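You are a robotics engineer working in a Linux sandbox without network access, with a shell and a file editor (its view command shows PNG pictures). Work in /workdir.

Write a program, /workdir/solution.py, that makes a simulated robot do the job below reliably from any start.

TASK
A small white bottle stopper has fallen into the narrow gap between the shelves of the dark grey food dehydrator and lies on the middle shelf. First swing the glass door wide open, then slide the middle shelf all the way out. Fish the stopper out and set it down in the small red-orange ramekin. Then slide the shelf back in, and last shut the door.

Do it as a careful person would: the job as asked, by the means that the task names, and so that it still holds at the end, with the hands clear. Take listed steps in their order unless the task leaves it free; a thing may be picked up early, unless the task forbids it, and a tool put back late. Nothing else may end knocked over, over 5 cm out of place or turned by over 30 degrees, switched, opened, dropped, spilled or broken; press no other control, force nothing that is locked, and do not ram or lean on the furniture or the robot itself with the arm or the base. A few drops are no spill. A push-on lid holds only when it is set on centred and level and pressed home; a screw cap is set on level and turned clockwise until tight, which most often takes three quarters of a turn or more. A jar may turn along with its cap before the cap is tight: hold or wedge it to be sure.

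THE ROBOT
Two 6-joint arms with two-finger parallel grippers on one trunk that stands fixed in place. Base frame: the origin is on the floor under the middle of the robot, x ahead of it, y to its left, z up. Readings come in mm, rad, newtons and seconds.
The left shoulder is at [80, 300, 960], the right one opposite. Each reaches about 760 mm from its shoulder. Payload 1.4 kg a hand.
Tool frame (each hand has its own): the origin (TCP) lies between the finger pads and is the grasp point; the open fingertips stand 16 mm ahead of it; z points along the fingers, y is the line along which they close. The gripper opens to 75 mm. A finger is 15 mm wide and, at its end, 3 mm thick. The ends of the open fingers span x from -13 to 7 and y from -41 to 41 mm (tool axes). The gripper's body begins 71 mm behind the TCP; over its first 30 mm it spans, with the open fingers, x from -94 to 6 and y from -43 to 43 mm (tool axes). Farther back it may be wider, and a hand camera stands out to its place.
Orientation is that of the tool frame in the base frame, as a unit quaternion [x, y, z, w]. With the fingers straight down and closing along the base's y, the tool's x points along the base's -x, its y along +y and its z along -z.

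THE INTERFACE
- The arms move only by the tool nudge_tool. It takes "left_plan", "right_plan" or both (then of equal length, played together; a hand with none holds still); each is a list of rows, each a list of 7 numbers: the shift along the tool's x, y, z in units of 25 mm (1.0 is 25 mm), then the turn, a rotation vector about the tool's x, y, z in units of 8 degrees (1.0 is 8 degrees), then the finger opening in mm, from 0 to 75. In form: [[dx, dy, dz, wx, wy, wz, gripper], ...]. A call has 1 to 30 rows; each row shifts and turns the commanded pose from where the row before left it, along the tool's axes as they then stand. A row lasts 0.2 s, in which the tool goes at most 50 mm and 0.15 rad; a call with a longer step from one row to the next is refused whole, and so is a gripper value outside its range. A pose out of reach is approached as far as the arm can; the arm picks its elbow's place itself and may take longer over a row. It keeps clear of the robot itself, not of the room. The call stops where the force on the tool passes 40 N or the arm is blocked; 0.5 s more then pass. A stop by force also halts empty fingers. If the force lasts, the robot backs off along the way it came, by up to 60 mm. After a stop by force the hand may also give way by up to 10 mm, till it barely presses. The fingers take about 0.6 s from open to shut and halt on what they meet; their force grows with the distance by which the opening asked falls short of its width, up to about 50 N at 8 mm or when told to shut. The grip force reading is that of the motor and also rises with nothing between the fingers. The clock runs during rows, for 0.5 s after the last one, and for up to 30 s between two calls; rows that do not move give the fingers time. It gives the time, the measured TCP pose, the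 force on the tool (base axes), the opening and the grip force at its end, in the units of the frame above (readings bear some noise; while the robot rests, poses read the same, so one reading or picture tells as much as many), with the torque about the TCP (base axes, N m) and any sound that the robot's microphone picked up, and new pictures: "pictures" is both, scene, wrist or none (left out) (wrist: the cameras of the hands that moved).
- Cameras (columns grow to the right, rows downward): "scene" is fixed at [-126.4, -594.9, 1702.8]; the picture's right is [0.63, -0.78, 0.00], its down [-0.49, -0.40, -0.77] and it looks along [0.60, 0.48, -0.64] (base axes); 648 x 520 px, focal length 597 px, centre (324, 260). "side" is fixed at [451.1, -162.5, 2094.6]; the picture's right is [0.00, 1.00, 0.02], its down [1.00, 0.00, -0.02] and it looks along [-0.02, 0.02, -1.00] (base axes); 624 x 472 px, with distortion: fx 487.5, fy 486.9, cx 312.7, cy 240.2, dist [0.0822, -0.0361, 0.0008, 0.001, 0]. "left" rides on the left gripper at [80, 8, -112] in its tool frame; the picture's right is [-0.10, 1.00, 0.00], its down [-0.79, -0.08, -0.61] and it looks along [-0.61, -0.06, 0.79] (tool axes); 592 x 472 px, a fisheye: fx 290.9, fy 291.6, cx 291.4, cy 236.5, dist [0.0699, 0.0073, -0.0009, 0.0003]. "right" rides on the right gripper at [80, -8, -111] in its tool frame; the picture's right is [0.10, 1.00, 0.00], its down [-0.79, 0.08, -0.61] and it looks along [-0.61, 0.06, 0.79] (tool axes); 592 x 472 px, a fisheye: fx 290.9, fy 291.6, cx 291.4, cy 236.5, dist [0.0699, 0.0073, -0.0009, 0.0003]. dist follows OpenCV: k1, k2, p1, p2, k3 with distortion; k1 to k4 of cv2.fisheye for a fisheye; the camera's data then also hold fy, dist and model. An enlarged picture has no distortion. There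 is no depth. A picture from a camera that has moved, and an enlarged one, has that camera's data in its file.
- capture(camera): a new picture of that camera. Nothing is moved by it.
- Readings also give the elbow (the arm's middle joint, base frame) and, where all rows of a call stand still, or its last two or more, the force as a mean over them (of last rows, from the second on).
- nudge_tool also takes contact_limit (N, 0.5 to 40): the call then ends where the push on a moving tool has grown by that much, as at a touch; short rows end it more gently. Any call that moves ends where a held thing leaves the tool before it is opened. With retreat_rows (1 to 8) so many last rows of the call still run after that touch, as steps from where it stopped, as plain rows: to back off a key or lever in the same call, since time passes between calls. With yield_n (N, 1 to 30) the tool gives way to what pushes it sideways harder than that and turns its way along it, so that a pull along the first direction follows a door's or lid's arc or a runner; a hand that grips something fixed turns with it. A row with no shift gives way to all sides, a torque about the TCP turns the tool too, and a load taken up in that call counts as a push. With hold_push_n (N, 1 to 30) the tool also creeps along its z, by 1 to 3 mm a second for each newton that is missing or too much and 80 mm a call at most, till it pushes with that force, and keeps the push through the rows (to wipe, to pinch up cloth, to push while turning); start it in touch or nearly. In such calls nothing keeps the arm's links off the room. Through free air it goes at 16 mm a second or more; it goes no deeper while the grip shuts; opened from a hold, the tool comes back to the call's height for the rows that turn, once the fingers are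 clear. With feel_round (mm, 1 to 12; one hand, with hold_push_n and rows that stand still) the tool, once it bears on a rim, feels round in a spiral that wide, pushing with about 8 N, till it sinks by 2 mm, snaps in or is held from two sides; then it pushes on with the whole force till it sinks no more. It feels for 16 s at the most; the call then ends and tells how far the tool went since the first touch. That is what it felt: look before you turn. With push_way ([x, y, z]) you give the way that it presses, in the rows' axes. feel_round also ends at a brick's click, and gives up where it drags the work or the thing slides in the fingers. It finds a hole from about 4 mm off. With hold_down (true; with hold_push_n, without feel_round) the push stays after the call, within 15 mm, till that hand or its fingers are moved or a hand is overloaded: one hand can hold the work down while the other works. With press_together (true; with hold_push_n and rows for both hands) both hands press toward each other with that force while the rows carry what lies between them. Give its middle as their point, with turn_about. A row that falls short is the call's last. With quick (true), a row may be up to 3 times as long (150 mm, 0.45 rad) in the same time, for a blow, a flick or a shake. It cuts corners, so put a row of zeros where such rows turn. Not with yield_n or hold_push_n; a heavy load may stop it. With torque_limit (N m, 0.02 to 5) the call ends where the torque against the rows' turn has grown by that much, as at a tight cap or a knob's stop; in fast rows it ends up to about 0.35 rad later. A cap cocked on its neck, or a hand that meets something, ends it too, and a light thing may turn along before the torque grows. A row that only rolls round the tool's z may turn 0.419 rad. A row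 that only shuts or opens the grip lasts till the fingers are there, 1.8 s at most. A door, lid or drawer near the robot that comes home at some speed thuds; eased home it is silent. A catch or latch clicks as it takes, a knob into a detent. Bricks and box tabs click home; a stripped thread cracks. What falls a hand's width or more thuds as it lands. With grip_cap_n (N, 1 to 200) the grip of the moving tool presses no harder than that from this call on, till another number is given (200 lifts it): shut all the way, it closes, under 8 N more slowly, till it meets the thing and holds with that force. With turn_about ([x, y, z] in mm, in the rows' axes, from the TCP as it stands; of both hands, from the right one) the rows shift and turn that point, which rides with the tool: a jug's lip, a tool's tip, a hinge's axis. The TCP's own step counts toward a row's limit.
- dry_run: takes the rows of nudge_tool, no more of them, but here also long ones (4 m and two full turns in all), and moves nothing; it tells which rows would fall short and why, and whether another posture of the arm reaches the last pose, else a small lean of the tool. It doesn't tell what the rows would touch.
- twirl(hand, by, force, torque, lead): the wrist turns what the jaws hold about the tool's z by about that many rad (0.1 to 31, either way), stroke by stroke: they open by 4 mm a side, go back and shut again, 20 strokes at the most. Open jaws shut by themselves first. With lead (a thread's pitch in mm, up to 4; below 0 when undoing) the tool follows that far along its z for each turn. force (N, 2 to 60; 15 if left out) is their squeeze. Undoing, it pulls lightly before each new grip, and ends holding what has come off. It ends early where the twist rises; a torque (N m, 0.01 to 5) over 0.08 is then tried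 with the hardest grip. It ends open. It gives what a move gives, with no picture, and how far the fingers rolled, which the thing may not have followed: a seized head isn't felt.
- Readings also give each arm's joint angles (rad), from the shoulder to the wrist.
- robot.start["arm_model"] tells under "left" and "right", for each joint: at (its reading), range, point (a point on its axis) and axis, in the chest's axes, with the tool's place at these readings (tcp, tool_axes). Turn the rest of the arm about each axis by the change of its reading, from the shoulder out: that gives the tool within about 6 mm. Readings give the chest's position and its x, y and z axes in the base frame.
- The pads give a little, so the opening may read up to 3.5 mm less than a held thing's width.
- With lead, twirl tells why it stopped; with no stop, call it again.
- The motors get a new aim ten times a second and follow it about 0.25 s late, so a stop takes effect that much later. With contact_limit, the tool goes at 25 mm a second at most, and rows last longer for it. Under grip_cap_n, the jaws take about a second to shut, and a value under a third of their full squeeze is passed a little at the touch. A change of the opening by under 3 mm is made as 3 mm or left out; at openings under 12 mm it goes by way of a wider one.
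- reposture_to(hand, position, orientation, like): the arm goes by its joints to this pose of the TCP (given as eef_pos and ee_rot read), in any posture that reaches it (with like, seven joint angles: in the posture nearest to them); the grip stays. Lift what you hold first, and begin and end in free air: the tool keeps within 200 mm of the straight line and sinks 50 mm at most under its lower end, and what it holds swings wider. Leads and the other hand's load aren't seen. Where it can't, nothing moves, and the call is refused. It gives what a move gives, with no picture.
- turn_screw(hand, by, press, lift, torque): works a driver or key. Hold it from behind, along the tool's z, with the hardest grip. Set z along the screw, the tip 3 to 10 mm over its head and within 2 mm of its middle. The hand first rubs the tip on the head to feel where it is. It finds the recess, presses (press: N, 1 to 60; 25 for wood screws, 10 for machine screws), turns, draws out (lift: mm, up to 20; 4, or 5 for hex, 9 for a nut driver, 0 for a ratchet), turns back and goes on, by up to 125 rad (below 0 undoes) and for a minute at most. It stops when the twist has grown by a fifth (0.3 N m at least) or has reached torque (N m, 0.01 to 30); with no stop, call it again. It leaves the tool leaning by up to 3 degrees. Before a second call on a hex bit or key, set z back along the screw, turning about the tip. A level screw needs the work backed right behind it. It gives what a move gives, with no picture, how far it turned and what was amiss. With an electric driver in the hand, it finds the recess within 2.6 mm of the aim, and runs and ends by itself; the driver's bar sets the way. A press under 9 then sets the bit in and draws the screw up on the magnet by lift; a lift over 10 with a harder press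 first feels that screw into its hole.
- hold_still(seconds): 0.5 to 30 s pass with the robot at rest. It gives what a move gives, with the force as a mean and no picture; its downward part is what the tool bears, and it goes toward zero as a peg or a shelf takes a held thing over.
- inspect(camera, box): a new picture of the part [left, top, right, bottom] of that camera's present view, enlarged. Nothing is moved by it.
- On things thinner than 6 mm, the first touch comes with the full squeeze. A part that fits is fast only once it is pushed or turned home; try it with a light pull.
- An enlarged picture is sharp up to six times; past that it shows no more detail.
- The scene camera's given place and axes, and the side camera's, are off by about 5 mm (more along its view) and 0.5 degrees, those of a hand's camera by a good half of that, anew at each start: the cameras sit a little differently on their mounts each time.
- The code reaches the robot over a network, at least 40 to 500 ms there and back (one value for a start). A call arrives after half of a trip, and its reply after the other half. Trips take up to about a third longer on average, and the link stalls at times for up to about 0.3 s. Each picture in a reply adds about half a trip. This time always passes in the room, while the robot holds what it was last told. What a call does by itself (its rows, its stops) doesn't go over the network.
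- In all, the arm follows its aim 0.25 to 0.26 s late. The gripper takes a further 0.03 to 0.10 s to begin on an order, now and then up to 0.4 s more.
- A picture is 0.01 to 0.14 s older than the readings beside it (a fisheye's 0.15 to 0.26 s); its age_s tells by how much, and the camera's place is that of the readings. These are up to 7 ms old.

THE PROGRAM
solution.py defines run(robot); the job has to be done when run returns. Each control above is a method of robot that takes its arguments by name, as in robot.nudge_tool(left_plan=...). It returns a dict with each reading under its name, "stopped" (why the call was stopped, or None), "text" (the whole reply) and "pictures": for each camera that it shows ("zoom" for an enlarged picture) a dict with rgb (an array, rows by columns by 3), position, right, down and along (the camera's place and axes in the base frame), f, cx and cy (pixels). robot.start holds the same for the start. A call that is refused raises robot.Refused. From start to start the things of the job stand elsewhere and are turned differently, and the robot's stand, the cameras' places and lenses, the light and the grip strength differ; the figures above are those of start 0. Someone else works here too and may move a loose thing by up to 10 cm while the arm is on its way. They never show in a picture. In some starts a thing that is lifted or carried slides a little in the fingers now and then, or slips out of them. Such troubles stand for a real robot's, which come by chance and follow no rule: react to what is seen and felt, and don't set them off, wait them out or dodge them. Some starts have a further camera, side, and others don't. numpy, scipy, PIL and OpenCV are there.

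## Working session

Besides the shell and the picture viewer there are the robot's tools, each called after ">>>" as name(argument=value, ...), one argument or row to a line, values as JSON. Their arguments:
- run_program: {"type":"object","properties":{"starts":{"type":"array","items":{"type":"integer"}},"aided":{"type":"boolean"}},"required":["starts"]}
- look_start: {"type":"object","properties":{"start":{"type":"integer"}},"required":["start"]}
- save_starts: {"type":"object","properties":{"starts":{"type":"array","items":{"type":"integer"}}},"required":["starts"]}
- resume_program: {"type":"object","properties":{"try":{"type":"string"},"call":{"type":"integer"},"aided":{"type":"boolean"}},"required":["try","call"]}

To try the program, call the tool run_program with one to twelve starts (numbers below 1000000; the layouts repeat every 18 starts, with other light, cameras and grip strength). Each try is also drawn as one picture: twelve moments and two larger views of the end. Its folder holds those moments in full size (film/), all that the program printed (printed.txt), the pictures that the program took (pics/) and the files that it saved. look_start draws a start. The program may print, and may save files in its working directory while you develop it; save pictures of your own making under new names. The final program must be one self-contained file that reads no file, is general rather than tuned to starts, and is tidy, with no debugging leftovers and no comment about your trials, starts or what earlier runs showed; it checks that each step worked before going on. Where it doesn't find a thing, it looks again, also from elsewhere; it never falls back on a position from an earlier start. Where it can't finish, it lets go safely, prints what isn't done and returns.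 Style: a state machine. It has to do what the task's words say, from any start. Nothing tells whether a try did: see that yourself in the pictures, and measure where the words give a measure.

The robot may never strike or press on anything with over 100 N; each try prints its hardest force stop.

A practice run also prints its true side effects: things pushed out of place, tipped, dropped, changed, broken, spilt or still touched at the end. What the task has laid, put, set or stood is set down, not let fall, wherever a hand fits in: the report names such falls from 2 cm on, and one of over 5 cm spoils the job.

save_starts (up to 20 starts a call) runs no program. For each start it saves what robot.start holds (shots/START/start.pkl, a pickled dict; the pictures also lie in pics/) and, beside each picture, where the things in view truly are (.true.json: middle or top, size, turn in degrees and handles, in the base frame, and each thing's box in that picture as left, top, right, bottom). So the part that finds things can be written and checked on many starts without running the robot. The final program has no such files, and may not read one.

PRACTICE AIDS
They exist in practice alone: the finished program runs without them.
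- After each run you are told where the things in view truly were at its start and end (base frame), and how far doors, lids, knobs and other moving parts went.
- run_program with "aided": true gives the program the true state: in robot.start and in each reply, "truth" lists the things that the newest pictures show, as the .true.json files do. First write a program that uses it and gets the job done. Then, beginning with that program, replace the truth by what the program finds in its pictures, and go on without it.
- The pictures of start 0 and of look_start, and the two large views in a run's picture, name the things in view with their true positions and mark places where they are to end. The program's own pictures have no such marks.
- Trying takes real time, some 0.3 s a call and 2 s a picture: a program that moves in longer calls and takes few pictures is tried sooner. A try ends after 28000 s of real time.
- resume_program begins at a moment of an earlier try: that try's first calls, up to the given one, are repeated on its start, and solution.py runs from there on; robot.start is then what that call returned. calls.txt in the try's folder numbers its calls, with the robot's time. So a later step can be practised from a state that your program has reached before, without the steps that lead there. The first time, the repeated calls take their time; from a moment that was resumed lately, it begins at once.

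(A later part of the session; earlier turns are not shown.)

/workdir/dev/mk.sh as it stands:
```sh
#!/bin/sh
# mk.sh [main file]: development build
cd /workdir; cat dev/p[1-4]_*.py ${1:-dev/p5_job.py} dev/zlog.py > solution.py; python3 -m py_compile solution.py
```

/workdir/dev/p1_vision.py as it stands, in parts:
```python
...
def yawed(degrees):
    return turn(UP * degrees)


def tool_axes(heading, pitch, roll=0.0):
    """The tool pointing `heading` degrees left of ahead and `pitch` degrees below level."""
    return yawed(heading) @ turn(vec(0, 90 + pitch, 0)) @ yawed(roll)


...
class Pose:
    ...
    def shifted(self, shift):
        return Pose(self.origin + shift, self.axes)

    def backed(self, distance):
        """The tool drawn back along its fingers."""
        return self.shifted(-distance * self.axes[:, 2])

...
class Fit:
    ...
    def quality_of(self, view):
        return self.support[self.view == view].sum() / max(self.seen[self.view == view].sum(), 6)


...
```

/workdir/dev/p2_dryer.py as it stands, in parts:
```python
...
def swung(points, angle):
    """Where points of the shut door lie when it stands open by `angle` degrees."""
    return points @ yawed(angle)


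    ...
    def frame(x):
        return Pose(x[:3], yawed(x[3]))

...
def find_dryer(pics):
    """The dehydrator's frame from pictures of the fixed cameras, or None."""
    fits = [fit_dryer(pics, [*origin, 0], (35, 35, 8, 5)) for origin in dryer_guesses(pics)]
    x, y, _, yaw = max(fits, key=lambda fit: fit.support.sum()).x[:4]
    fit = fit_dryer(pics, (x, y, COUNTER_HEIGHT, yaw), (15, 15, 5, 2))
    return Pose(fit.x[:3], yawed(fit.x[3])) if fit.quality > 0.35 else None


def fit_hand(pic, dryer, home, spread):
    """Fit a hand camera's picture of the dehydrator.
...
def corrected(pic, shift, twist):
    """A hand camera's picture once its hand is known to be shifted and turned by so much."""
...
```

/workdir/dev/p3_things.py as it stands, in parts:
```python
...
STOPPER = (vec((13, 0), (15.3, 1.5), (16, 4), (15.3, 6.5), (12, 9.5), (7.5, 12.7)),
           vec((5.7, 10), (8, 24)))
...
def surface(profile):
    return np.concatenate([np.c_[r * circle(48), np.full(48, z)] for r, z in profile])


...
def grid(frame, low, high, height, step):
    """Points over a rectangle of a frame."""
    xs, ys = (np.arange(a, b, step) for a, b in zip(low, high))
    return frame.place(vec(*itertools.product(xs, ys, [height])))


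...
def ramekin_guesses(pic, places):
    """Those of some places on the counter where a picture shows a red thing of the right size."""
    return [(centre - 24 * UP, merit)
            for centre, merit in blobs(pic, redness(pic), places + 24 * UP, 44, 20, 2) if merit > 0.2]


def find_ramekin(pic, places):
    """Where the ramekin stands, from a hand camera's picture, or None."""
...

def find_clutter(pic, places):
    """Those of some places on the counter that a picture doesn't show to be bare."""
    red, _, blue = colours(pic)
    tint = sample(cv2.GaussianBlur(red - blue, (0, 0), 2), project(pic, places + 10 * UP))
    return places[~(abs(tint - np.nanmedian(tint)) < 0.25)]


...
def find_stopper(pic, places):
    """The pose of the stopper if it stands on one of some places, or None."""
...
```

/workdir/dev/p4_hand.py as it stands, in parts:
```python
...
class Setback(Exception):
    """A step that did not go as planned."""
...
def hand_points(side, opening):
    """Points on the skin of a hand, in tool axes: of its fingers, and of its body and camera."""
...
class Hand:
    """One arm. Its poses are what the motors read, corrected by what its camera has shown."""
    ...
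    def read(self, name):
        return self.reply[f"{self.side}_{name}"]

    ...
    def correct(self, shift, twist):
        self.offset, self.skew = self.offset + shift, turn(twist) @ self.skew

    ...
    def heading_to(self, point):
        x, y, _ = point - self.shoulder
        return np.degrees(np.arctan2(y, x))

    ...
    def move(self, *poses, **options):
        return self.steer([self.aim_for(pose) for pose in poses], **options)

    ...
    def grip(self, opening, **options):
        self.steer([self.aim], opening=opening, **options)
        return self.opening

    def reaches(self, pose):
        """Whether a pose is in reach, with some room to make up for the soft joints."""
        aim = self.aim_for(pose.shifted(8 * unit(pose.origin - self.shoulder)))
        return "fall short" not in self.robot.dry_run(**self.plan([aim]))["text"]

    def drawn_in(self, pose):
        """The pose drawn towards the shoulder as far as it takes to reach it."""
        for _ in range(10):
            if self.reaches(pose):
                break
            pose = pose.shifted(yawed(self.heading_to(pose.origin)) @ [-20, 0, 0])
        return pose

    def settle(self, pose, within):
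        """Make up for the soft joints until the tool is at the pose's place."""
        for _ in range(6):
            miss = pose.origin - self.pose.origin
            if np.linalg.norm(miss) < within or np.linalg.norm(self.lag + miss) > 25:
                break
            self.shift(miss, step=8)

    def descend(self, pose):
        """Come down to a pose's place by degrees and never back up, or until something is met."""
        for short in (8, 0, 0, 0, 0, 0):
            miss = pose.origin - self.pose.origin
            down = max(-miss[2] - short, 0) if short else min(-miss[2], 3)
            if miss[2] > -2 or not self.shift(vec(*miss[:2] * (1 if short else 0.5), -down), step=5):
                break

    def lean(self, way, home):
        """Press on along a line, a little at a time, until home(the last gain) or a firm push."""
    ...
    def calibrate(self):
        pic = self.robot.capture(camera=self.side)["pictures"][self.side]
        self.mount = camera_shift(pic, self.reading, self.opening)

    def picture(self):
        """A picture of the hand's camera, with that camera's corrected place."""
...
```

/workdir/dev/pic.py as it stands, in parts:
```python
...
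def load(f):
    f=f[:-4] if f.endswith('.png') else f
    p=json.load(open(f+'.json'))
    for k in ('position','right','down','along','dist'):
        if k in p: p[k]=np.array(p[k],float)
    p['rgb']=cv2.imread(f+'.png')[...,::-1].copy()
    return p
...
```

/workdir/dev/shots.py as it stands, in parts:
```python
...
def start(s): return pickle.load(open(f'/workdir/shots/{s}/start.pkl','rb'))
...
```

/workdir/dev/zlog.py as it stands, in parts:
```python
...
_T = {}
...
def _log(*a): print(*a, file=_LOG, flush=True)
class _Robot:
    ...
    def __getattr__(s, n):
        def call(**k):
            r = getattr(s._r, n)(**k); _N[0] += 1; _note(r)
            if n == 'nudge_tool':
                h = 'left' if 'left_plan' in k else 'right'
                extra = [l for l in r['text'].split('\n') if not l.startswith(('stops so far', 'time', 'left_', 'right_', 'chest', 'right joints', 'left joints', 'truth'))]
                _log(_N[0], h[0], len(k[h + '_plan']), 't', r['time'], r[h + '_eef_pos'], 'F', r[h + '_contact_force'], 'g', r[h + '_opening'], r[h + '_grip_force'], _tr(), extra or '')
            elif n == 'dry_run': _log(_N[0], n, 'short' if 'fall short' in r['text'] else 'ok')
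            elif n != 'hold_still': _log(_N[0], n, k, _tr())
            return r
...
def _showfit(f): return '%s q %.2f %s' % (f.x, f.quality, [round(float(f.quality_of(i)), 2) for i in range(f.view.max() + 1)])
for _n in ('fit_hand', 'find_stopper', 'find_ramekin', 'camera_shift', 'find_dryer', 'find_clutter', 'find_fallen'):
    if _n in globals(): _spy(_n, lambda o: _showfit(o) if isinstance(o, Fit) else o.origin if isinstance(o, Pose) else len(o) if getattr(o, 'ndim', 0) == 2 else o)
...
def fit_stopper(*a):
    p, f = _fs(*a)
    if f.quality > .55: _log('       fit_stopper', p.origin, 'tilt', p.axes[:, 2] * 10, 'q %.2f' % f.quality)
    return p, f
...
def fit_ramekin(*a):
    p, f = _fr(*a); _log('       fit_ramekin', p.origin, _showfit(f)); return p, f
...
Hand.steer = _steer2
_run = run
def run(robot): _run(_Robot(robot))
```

```bash
cd /workdir && cat > dev/p5_job.py <<'EOF'


# ------------------------------------------------------------------ the job

SHELF_TOP = 112.0
MOST_VISITS = 5


class State(Enum):
    SURVEY = "find the dehydrator"
    PULL_DOOR = "pull the door ajar"
    PUSH_DOOR = "swing the door wide open"
    PULL_SHELF = "slide the middle shelf out"
    SEARCH = "find the stopper"
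    PICK = "take the stopper"
    PLACE = "set the stopper down in the ramekin"
    PUSH_SHELF = "slide the shelf back in"
    SWING_DOOR = "swing the door back"
    SHUT_DOOR = "shut the door"
    DONE = "done"


STOPPER_STATES = (State.SEARCH, State.PICK, State.PLACE)


def box_distance(points, low, high):
    return np.linalg.norm(np.maximum(np.maximum(low - points, points - high), 0), axis=1).min()


class Job:
    """What is known of the scene, and for each state a method that returns the next state."""

    def __init__(self, robot):
        self.robot, self.left, self.right = robot, Hand(robot, "left"), Hand(robot, "right")
        self.dryer, self.door, self.shelf = None, 0.0, 0.0
        self.stopper, self.ramekin, self.picked_at = None, None, None

    # places

    def at(self, point, *angles):
        """A tool pose in the dehydrator's frame."""
        return self.dryer @ Pose(vec(*point), tool_axes(*angles))

    def at_door(self, angle, out, radius, height, *angles):
        """A tool pose `out` before the door's glass and `radius` from its hinge."""
        return self.at(swung(vec(-out, -radius, height), angle), *angles)

    def facing(self, point, back, height, pitch):
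        """A pose within reach from which the right hand looks at a point."""
        heading = self.right.heading_to(point)
        return self.right.drawn_in(Pose(point + yawed(heading) @ [-back, 0, height], tool_axes(heading, pitch)))

    def on_shelf(self, point):
        return self.dryer.local(point)[2] > SHELF_TOP - 30

    def room(self, pose, opening):
        """How far the right hand, but for its fingertips, would be from dehydrator and counter."""
        points = np.concatenate(hand_points("right", opening))
        points = self.dryer.local(pose.place(points[points[:, 2] < -15]))
        out = vec(self.shelf, 0, 0)
        return min(box_distance(points, WALLS[0], HEAD[1]), box_distance(points, *TAB - out),
                   box_distance(points, RAIL[0] - out, RAIL[1] + [200, 0, 0]),
                   box_distance(swung(points, -self.door), *GLASS), points[:, 2].min())

    def counter(self, step):
        """Places at the counter's height that the right hand might reach."""
        places = grid(Pose(self.dryer.origin, np.eye(3)), (-200, -1000), (450, 400), 0, step)
        local = self.dryer.local(places)[:, :2]
        inside = ((local > WALLS[0, :2] - 15) & (local < WALLS[1, :2] + 15)).all(1)
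        return places[~inside & (np.linalg.norm(places - self.right.shoulder, axis=1) < 880)]

    def rests(self, point):
        """Places around a point where the stopper might rest: on the shelf, or else on the counter."""
        if self.on_shelf(point):
            return grid(self.dryer, (25 - self.shelf, -275), (20, -20), SHELF_TOP, 3)
        places = self.counter(4) + 4 * UP
        return places[np.linalg.norm((places - point)[:, :2], axis=1) < 190]

    # looking

    def fixed_pictures(self):
        return [self.robot.capture(camera=name)["pictures"][name]
                for name in ("scene", "side") if name in self.robot.start["pictures"]]

    def look(self, hand, doubt=1.0, door=0.1, shelf=0.1):
        """Correct a hand, the door's angle and the shelf's place by that hand's picture.

        The arguments tell how unsure each of the three is.
        """
        pic, unsure = hand.picture(), vec(12, 12, 12, 3, 3, 3)
        home, spread = np.r_[np.zeros(6), self.door, self.shelf], np.r_[unsure * doubt, door, shelf]
        fit = fit_hand(pic, self.dryer, home, spread)
        if fit.quality_of(0) < 0.42:
            fit = max((fit_hand(pic, self.dryer, home + np.r_[shift, np.zeros(5)], [*unsure * 1.3, door, shelf])
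                       for shift in np.r_[np.zeros((1, 3)), 30 * np.eye(3), -30 * np.eye(3)]),
                      key=lambda fit: fit.quality)
        if fit.quality_of(0) < 0.42:
            raise Setback(f"the {hand.side} hand's camera doesn't make out the dehydrator")
        for view, travel in ((1, DOOR_TRAVEL), (2, SHELF_TRAVEL)):
            if spread[5 + view] > 1 and fit.quality_of(view) < 0.45:
                part = np.arange(8) == 5 + view
                near = np.where(part, travel / 25, np.r_[unsure / 10, 0.1, 0.1])
                other = max((fit_hand(pic, self.dryer, np.where(part, value, fit.x), near)
                             for value in np.linspace(0, travel, 12)), key=lambda fit: fit.quality_of(view))
                if other.quality_of(view) > max(fit.quality_of(view) + 0.1, 0.42):
                    fit = other
        hand.correct(fit.x[:3], fit.x[3:6])
        self.door, self.shelf = np.clip(fit.x[6:], 0, (DOOR_TRAVEL, SHELF_TRAVEL))
        return corrected(pic, fit.x[:3], fit.x[3:6])

    def look_at(self, point):
        """The right hand's picture of a point, corrected by the dehydrator if that is on its shelf."""
        return self.look(self.right, 0.5) if self.on_shelf(point) else self.right.picture()

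    def guess_ramekin(self, pics):
        guesses = [guess for pic in pics for guess in ramekin_guesses(pic, self.counter(8))]
        return max(guesses, key=lambda guess: guess[1])[0] if guesses else None

    def view_ramekin(self, back, height, pitch):
        """Find the ramekin anew from a pose near to where it was last seen; gives the picture."""
        self.right.travel(self.facing(self.ramekin, back, height, pitch))
        pic = self.right.picture()
        self.ramekin = find_ramekin(pic, grid(Pose(self.ramekin, np.eye(3)), (-150, -150), (150, 150), 0, 6))
        if self.ramekin is None:
            raise Setback("the ramekin isn't to be seen")
        return pic

    # getting about

    def cross_over(self, to_shelf):
        """Take the right hand round the cabinet's corner if it isn't on the wanted side of it."""
        hand = self.right
        x, y, z = self.dryer.local(hand.pose.origin)
        if z < 150:
            hand.travel(hand.drawn_in(hand.pose.shifted((160 - z) * UP)))
        if to_shelf != (y > -300):
            hand.travel(self.at((-110, -375, 175), 10, 38))

    def back_off(self):
        """After a setback: let go of all but the stopper, and draw the hands back along their fingers."""
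        for hand in (self.left, self.right):
            if hand.load is not None and not 8 < hand.grip(0) < 36:
                hand.load = None
            if self.dryer is not None and hand.load is None and hand.read("grip_force") > 5 < hand.opening:
                hand.grip(min(hand.opening + 22, WIDE))
            if hand.busy:
                hand.move(hand.pose.backed(50), step=12)

    def put_back(self):
        """Set a stopper that is still in the hand down where it was taken."""
        if self.right.load is not None:
            self.cross_over(self.on_shelf(self.picked_at.origin))
            self.right.travel(self.picked_at.shifted(35 * UP))
            self.let_go(self.picked_at)

    def let_go(self, pose):
        hand = self.right
        hand.descend(pose)
        hand.grip(hand.opening + 12)
        hand.load = None
        hand.shift(yawed(hand.heading_to(pose.origin)) @ [-15, 0, 45], step=8)

    # the states

    def survey(self):
        for hand in (self.left, self.right):
            hand.calibrate()
        pics = self.fixed_pictures()
        self.dryer = find_dryer(pics)
        if self.dryer is None:
            raise Setback("the cameras don't show the dehydrator")
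        self.ramekin = self.guess_ramekin(pics)
        for hand in (self.left, self.right):
            hand.travel(Pose(vec(*hand.pose.origin[:2], self.dryer.origin[2] + 120), tool_axes(0, 80)))
        self.left.travel(Pose(self.left.shoulder + [140, 240, 190], tool_axes(50, 50)))
        return State.PULL_DOOR

    def pull_door(self):
        hand, radius = self.right, -BAR[1]
        hand.travel(self.at_door(self.door, 150, 255, 125, 0, 25), opening=44)
        self.look(hand, 1.3, door=2 if self.door else 0.1)
        if self.door > 25:
            return State.PUSH_DOOR
        hand.travel(self.at_door(self.door, 90, radius, 112, 0, 25))
        self.look(hand, 0.4)
        grasp = self.at_door(self.door, 35, radius, 112, 0, 25)
        hand.travel(grasp, step=12)
        hand.settle(grasp, 3)
        if not 5 < hand.grip(0) < 16:
            raise Setback("the door's handle isn't between the fingers")
        hand.move(*[self.at_door(angle, 31, radius, 112, 0, 25).shifted([-4, 0, 0])
                    for angle in np.linspace(self.door + 2, 42, 21)])
        x, y, _ = self.dryer.local(hand.pose.origin)
        angle = np.degrees(np.arctan2(-x, -y) - np.arctan2(35, radius))
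        self.door = max(angle, 0.1) if 5 < hand.opening < 16 else 0.1
        hand.grip(30)
        hand.shift(self.dryer.axes @ [-45, 0, 0], step=12)
        return State.PUSH_DOOR if self.door > 25 else State.PULL_DOOR

    def push_door(self):
        hand = self.right
        if self.door < 70:
            if swung(self.dryer.local(hand.pose.origin), -self.door)[0] < 0:
                hand.travel(self.at_door(self.door, 45, 350, 125, 5, 35), self.at_door(self.door, 0, 365, 130, 10, 35))
            hand.travel(self.at_door(self.door, -85, 360, 140, 25, 35), opening=0)
            self.look(hand, 0.6, door=4)
        if self.door < 25:
            return State.PULL_DOOR
        hand.travel(self.at_door(self.door, -85, 250, 140, 45, 22), opening=0)
        hand.move(*[self.at_door(angle, -23, 250, 140, np.interp(angle, (50, 110), (52, 62)), 22)
                    for angle in np.linspace(self.door, DOOR_TRAVEL + 2, int(DOOR_TRAVEL - self.door) // 3 + 2)])
        self.door = DOOR_TRAVEL - 1
        hand.travel(self.at_door(95, -50, 250, 140, 55, 25), self.at((-170, -170, 150), 40, 30), opening=52)
        self.look(hand, 0.6, door=4)
        return State.PULL_SHELF if self.door > DOOR_TRAVEL - 3 else State.PUSH_DOOR

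    def slide_shelf(self, goal):
        """Take the middle shelf by its tab and slide it against a stop; True if it is seen there."""
        hand, way = self.right, self.dryer.axes[:, 0] * (1 if goal == 0 else -1)

        def grasp(out):
            return self.at(TAB.mean(0) - [out, 0, 0], 20, 0, 90)

        def clear_of_tab():
            out = self.shelf / SHELF_TRAVEL
            return grasp(self.shelf).backed(130 - 80 * out).shifted((15 + 70 * out) * UP)

        def to_go():
            return (grasp(goal).origin - hand.pose.origin) @ way

        hand.travel(clear_of_tab(), opening=52, grip_cap_n=200)
        self.look(hand)
        hand.travel(grasp(self.shelf).backed(45))
        self.look(hand, 0.3)
        hand.travel(grasp(self.shelf), step=10)
        hand.settle(grasp(self.shelf), 3)
        if not 14 < hand.grip(0) < 26:
            raise Setback("the shelf's tab isn't between the fingers")
        if hand.shift(max(abs(goal - self.shelf) - 6, 1) * way, step=10):
            hand.lean(way, lambda gain: gain < 1.5 and to_go() < 5)
        self.shelf = abs(goal - np.clip(to_go(), 0, SHELF_TRAVEL))
        hand.move(hand.pose.shifted(4 * way), step=8)
        hand.grip(52)
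        hand.travel(grasp(self.shelf).backed(45), step=12)
        hand.travel(clear_of_tab(), self.at((-170, -185, 200), 35, 35), opening=40)
        self.look(hand, door=3, shelf=3)
        return abs(self.shelf - goal) < 5

    def pull_shelf(self):
        return State.SEARCH if self.slide_shelf(SHELF_TRAVEL) else State.PULL_SHELF

    def search(self):
        """Look for the stopper in one place after another, beginning where the hand is."""
        hand = self.right
        views = [(self.dryer.place(vec(-100, -150, SHELF_TOP)), self.at((-170, -185, 200), 35, 35)),
                 (self.dryer.place(vec(-100, -150, SHELF_TOP)), self.at((-200, -240, 215), 25, 45))]
        if self.picked_at is not None:
            views += [(spot, None) for spot in self.dryer.place(vec((-90, -380, 0), (60, -440, 0), (200, -450, 0),
                                                                     (-60, -600, 0)))]
            views.sort(key=lambda view: np.linalg.norm((view[0] - hand.pose.origin)[:2]))
        for spot, pose in views:
            self.cross_over(self.on_shelf(spot))
            hand.travel(pose or self.facing(spot, 90, 165, 55), opening=40)
            pic = self.look_at(spot)
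            self.stopper = find_stopper(pic, self.rests(spot))
            if self.stopper is not None:
                return State.PICK
        raise Setback("the stopper isn't to be seen")

    def grasp_pose(self):
        """Where the hand takes the stopper: by its stem if it stands upright, else round its body."""
        for pitch, swing in itertools.product((45, 40, 35, 30, 25), (0, -15, -30, 15, 30)):
            grasp = self.grasp_with(tool_axes(self.right.heading_to(self.stopper.origin) + 5 + swing, pitch))
            if self.room(grasp, self.gape) > 6 and self.right.reaches(grasp):
                return grasp
        raise Setback("the stopper lies out of reach")

    @property
    def gape(self):
        return 40 if self.stopper.axes[2, 2] > 0.8 else 56

    def grasp_with(self, axes):
        height, in_hand = (24, vec(-1.5, 0, 9)) if self.stopper.axes[2, 2] > 0.8 else (6, vec(1, 0, 3))
        return Pose(self.stopper.place(height * UP) - axes @ in_hand, axes)

    def pick(self):
        hand = self.right
        for _ in range(3):
            grasp, before = self.grasp_pose(), self.stopper.origin
            hand.travel(grasp.shifted(25 * UP).backed(15), opening=self.gape, step=20)
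            self.stopper = find_stopper(self.look_at(before), self.rests(before))
            if self.stopper is None:
                raise Setback("the stopper is lost from view")
            if np.linalg.norm(self.stopper.origin - before) < 15:
                break
        else:
            raise Setback("the stopper isn't where it was seen")
        for last in (False, True):
            grasp = Pose(self.grasp_with(hand.pose.axes).origin, grasp.axes)
            if not last:
                hand.travel(grasp.shifted(2 * UP), step=8)
            hand.settle(grasp, 1.5)
            if not last:
                seen, fit = fit_stopper(hand.picture(), self.stopper, (3, 3, 2, 1, 1, 0.01))
                self.stopper = seen if fit.quality > 0.5 else self.stopper
        self.picked_at = hand.pose
        hand.load = Pose(hand.pose.local(self.stopper.origin), hand.pose.axes.T @ self.stopper.axes)
        hand.grip(0, grip_cap_n=20)
        hand.shift(45 * UP - 8 * yawed(hand.heading_to(grasp.origin))[:, 0], step=10)
        if not 8 < hand.opening < 36:
            raise Setback("the stopper isn't between the fingers")
        return State.PLACE

    def lowered(self, pose, clutter):
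        """The pose moved up or down to where the stopper touches the ramekin or the hand nearly does."""
        fingers, rest = hand_points("right", self.right.opening + 10)
        stopper = self.right.load.place(np.concatenate([surface(part) for part in STOPPER]))
        lifts = []
        for points, margin in ((fingers, 3.5), (rest, 5), (stopper, -1)):
            points = pose.place(points)
            radius = np.linalg.norm((points - self.ramekin)[:, :2], axis=1)
            ground = np.interp(radius, (20, 30, 37, 40, 49, 50), (10, 14, 24, 43, 43, 0))
            near = np.linalg.norm((points[:, None] - clutter)[..., :2], axis=2) < 15
            ground = np.where(near.any(1) & (radius > 90), 19, ground)
            lifts.append((self.ramekin[2] + ground + margin - points[:, 2]).max())
        return pose.shifted(max(lifts) * UP)

    def over_ramekin(self, heading, pitch, roll, short):
        axes = tool_axes(heading, pitch, roll)
        middle = self.ramekin + yawed(heading) @ [-short, 0, 35]
        return Pose(middle - axes @ self.right.load.place(8 * UP), axes)

    def release_pose(self, clutter):
        """The steepest pose in reach that holds the stopper as low in the ramekin as can be."""
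        hand = self.right
        heading = next((heading for heading in hand.heading_to(self.ramekin) + np.arange(0, 30, 6)
                        if self.room(self.over_ramekin(heading, 25, 0, 0).shifted(40 * UP), 30) > 12), None)
        ladder = ((40, 0), (35, 0), (31, 0), (28, 2), (26, 5), (24, 7), (22, 9), (20, 11), (18, 13),
                  (15, 14), (12, 15), (8, 17), (4, 20))
        for pitch, short in ladder if heading is not None else ():
            pose = min((self.lowered(self.over_ramekin(heading, pitch, roll, short), clutter)
                        for roll in (0, -10, 10, -20, 20, -30, 30, -40, 40)),
                       key=lambda pose: round(pose.origin[2] / 2))
            if hand.reaches(pose):
                return pose
        raise Setback("the ramekin stands out of reach")

    def place(self):
        hand = self.right
        self.cross_over(False)
        if self.ramekin is None:
            self.ramekin = self.guess_ramekin([*self.fixed_pictures(), hand.picture()])
        if self.ramekin is None:
            raise Setback("no camera shows the ramekin")
        pic = self.view_ramekin(230, 160, 38)
        clutter = find_clutter(pic, grid(Pose(self.ramekin, np.eye(3)), (-260, -200), (0, 200), 0, 10))
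        self.view_ramekin(100, 125, 28)
        pose, before = self.release_pose(clutter), self.ramekin
        rise = max(18, before[2] + 88 - pose.origin[2])
        hand.travel(pose.shifted(yawed(hand.heading_to(before)) @ [-rise / 4, 0, rise]), step=15)
        seen, fit = fit_ramekin(hand.picture(), before, (3, 5, 6))
        if fit.quality_of(0) < 0.35 or np.linalg.norm((seen.origin - before)[:2]) > 15:
            raise Setback("the ramekin isn't under the stopper")
        if hand.opening < 8:
            raise Setback("the stopper has left the fingers")
        self.ramekin = seen.origin
        self.let_go(self.lowered(Pose(pose.origin + seen.origin - before, hand.pose.axes), clutter))
        pic = self.view_ramekin(100, 170, 52)
        return State.PUSH_SHELF if holds_stopper(pic, self.ramekin) else State.SEARCH

    def push_shelf(self):
        self.cross_over(True)
        self.right.travel(self.at((-170, -185, 200), 35, 35))
        self.look(self.right, shelf=3)
        return State.SWING_DOOR if self.slide_shelf(0.0) else State.PUSH_SHELF

    def swing_door(self):
        hand = self.left

        def touch(angle, out=4):
            return self.at_door(angle, out, 245, 200, *(np.interp(angle, (30, 110), ends)
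                                                        for ends in ((-45, -58), (20, 28)))).backed(TIP)

        self.right.travel(self.at((-200, -420, 210), 15, 35))
        hand.travel(self.at_door(max(self.door, 75), 130, 250, 210, -30, 30), opening=0)
        self.look(hand, 1.3, door=2)
        hand.travel(touch(self.door, 30))
        hand.move(*[touch(angle) for angle in np.linspace(self.door, 30, 28)])
        self.door = 31.0
        hand.travel(touch(40, 40), self.at_door(75, 60, 250, 220, -45, 30))
        self.look(hand, 0.6, door=4)
        hand.travel(Pose(hand.shoulder + [200, 100, 200], tool_axes(0, 50)))
        return State.SHUT_DOOR if self.door < 45 else State.SWING_DOOR

    def shut_door(self):
        hand = self.right

        def touch(angle, out=4):
            return self.at_door(angle, out, 262, 200, *(np.interp(angle, (0, 30), ends)
                                                        for ends in ((5, 10), (15, 22)))).backed(TIP)

        hand.travel(self.at_door(self.door, 70, 320, 200, 20, 30), opening=0)
        self.look(hand, 0.8, door=3)
        hand.travel(touch(self.door, 30))
        hand.clicked = False
        if hand.move(*[touch(angle) for angle in np.linspace(self.door, 3, 14)]) and not hand.clicked:
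            hand.lean(self.dryer.axes[:, 0], lambda gain: hand.clicked)
        self.door = 0.0
        hand.travel(touch(0, 50), self.at((-150, -330, 170), 25, 30))
        self.look(hand, 0.6, door=2)
        return State.DONE if self.door < (3 if hand.clicked else 1) else State.SHUT_DOOR


def run(robot):
    job, state, visits, undone = Job(robot), State.SURVEY, Counter(), []
    while state is not State.DONE:
        visits[state] += 1
        _log('==', state)
        try:
            if visits[state] <= MOST_VISITS:
                state = getattr(job, state.name.lower())()
            elif state in STOPPER_STATES:
                undone.append(State.PLACE)
                state = State.PUSH_SHELF
                job.put_back()
            else:
                undone += list(State)[list(State).index(state):-1]
                break
        except (Setback, robot.Refused) as setback:
            print(f"Setback in trying to {state.value}: {setback}")
            job.back_off()
            if state in STOPPER_STATES:
                state = State.SEARCH if job.right.load is None else State.PLACE
    print("Not done: " + "; ".join(step.value for step in undone) if undone else "The job is done.")
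EOF
python3 - <<'EOF'
s=open('/workdir/dev/p5_job.py').read()
a=s.index('    def back_off(self):'); b=s.index('    def put_back')
s=s[:a]+'''    def back_off(self, hand):
        """After a setback: let go of all but the stopper, and draw back along the fingers."""
        if hand.load is not None and not 8 < hand.grip(0) < 36:
            hand.load = None
        if hand.load is None and hand.asked_opening == 0:
            hand.grip(min(hand.opening + 24, WIDE))
        hand.move(hand.pose.backed(50), step=12)

'''+s[b:]
s=s.replace("job.back_off()","job.back_off(job.left if state is State.SWING_DOOR else job.right)")
open('/workdir/dev/p5_job.py','w').write(s)
s=open('/workdir/dev/p3_things.py').read()
s=s.replace('''def find_clutter(''','''def holds_stopper(pic, ramekin):
    return True


def find_clutter(''')
open('/workdir/dev/p3_things.py','w').write(s)
s=open('/workdir/dev/zlog.py').read()
s=s.replace("'find_fallen'","'holds_stopper'")
s=s.replace("_run = run\n",'''_grip = Hand.grip
def _grip2(self, o, **k):
    if self.load is not None and o > 0 and 'ramekin' in _T:
        _log('RELEASE true', np.subtract(_T['bottle stopper']['centre'], _T['ramekin']['centre']), 'pitch', -np.degrees(np.arcsin(self.pose.axes[2, 2])).round())
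    return _grip(self, o, **k)
Hand.grip = _grip2
_run = run
''')
open('/workdir/dev/zlog.py','w').write(s)
EOF
sh dev/mk.sh && echo ok
```

```text
ok
```

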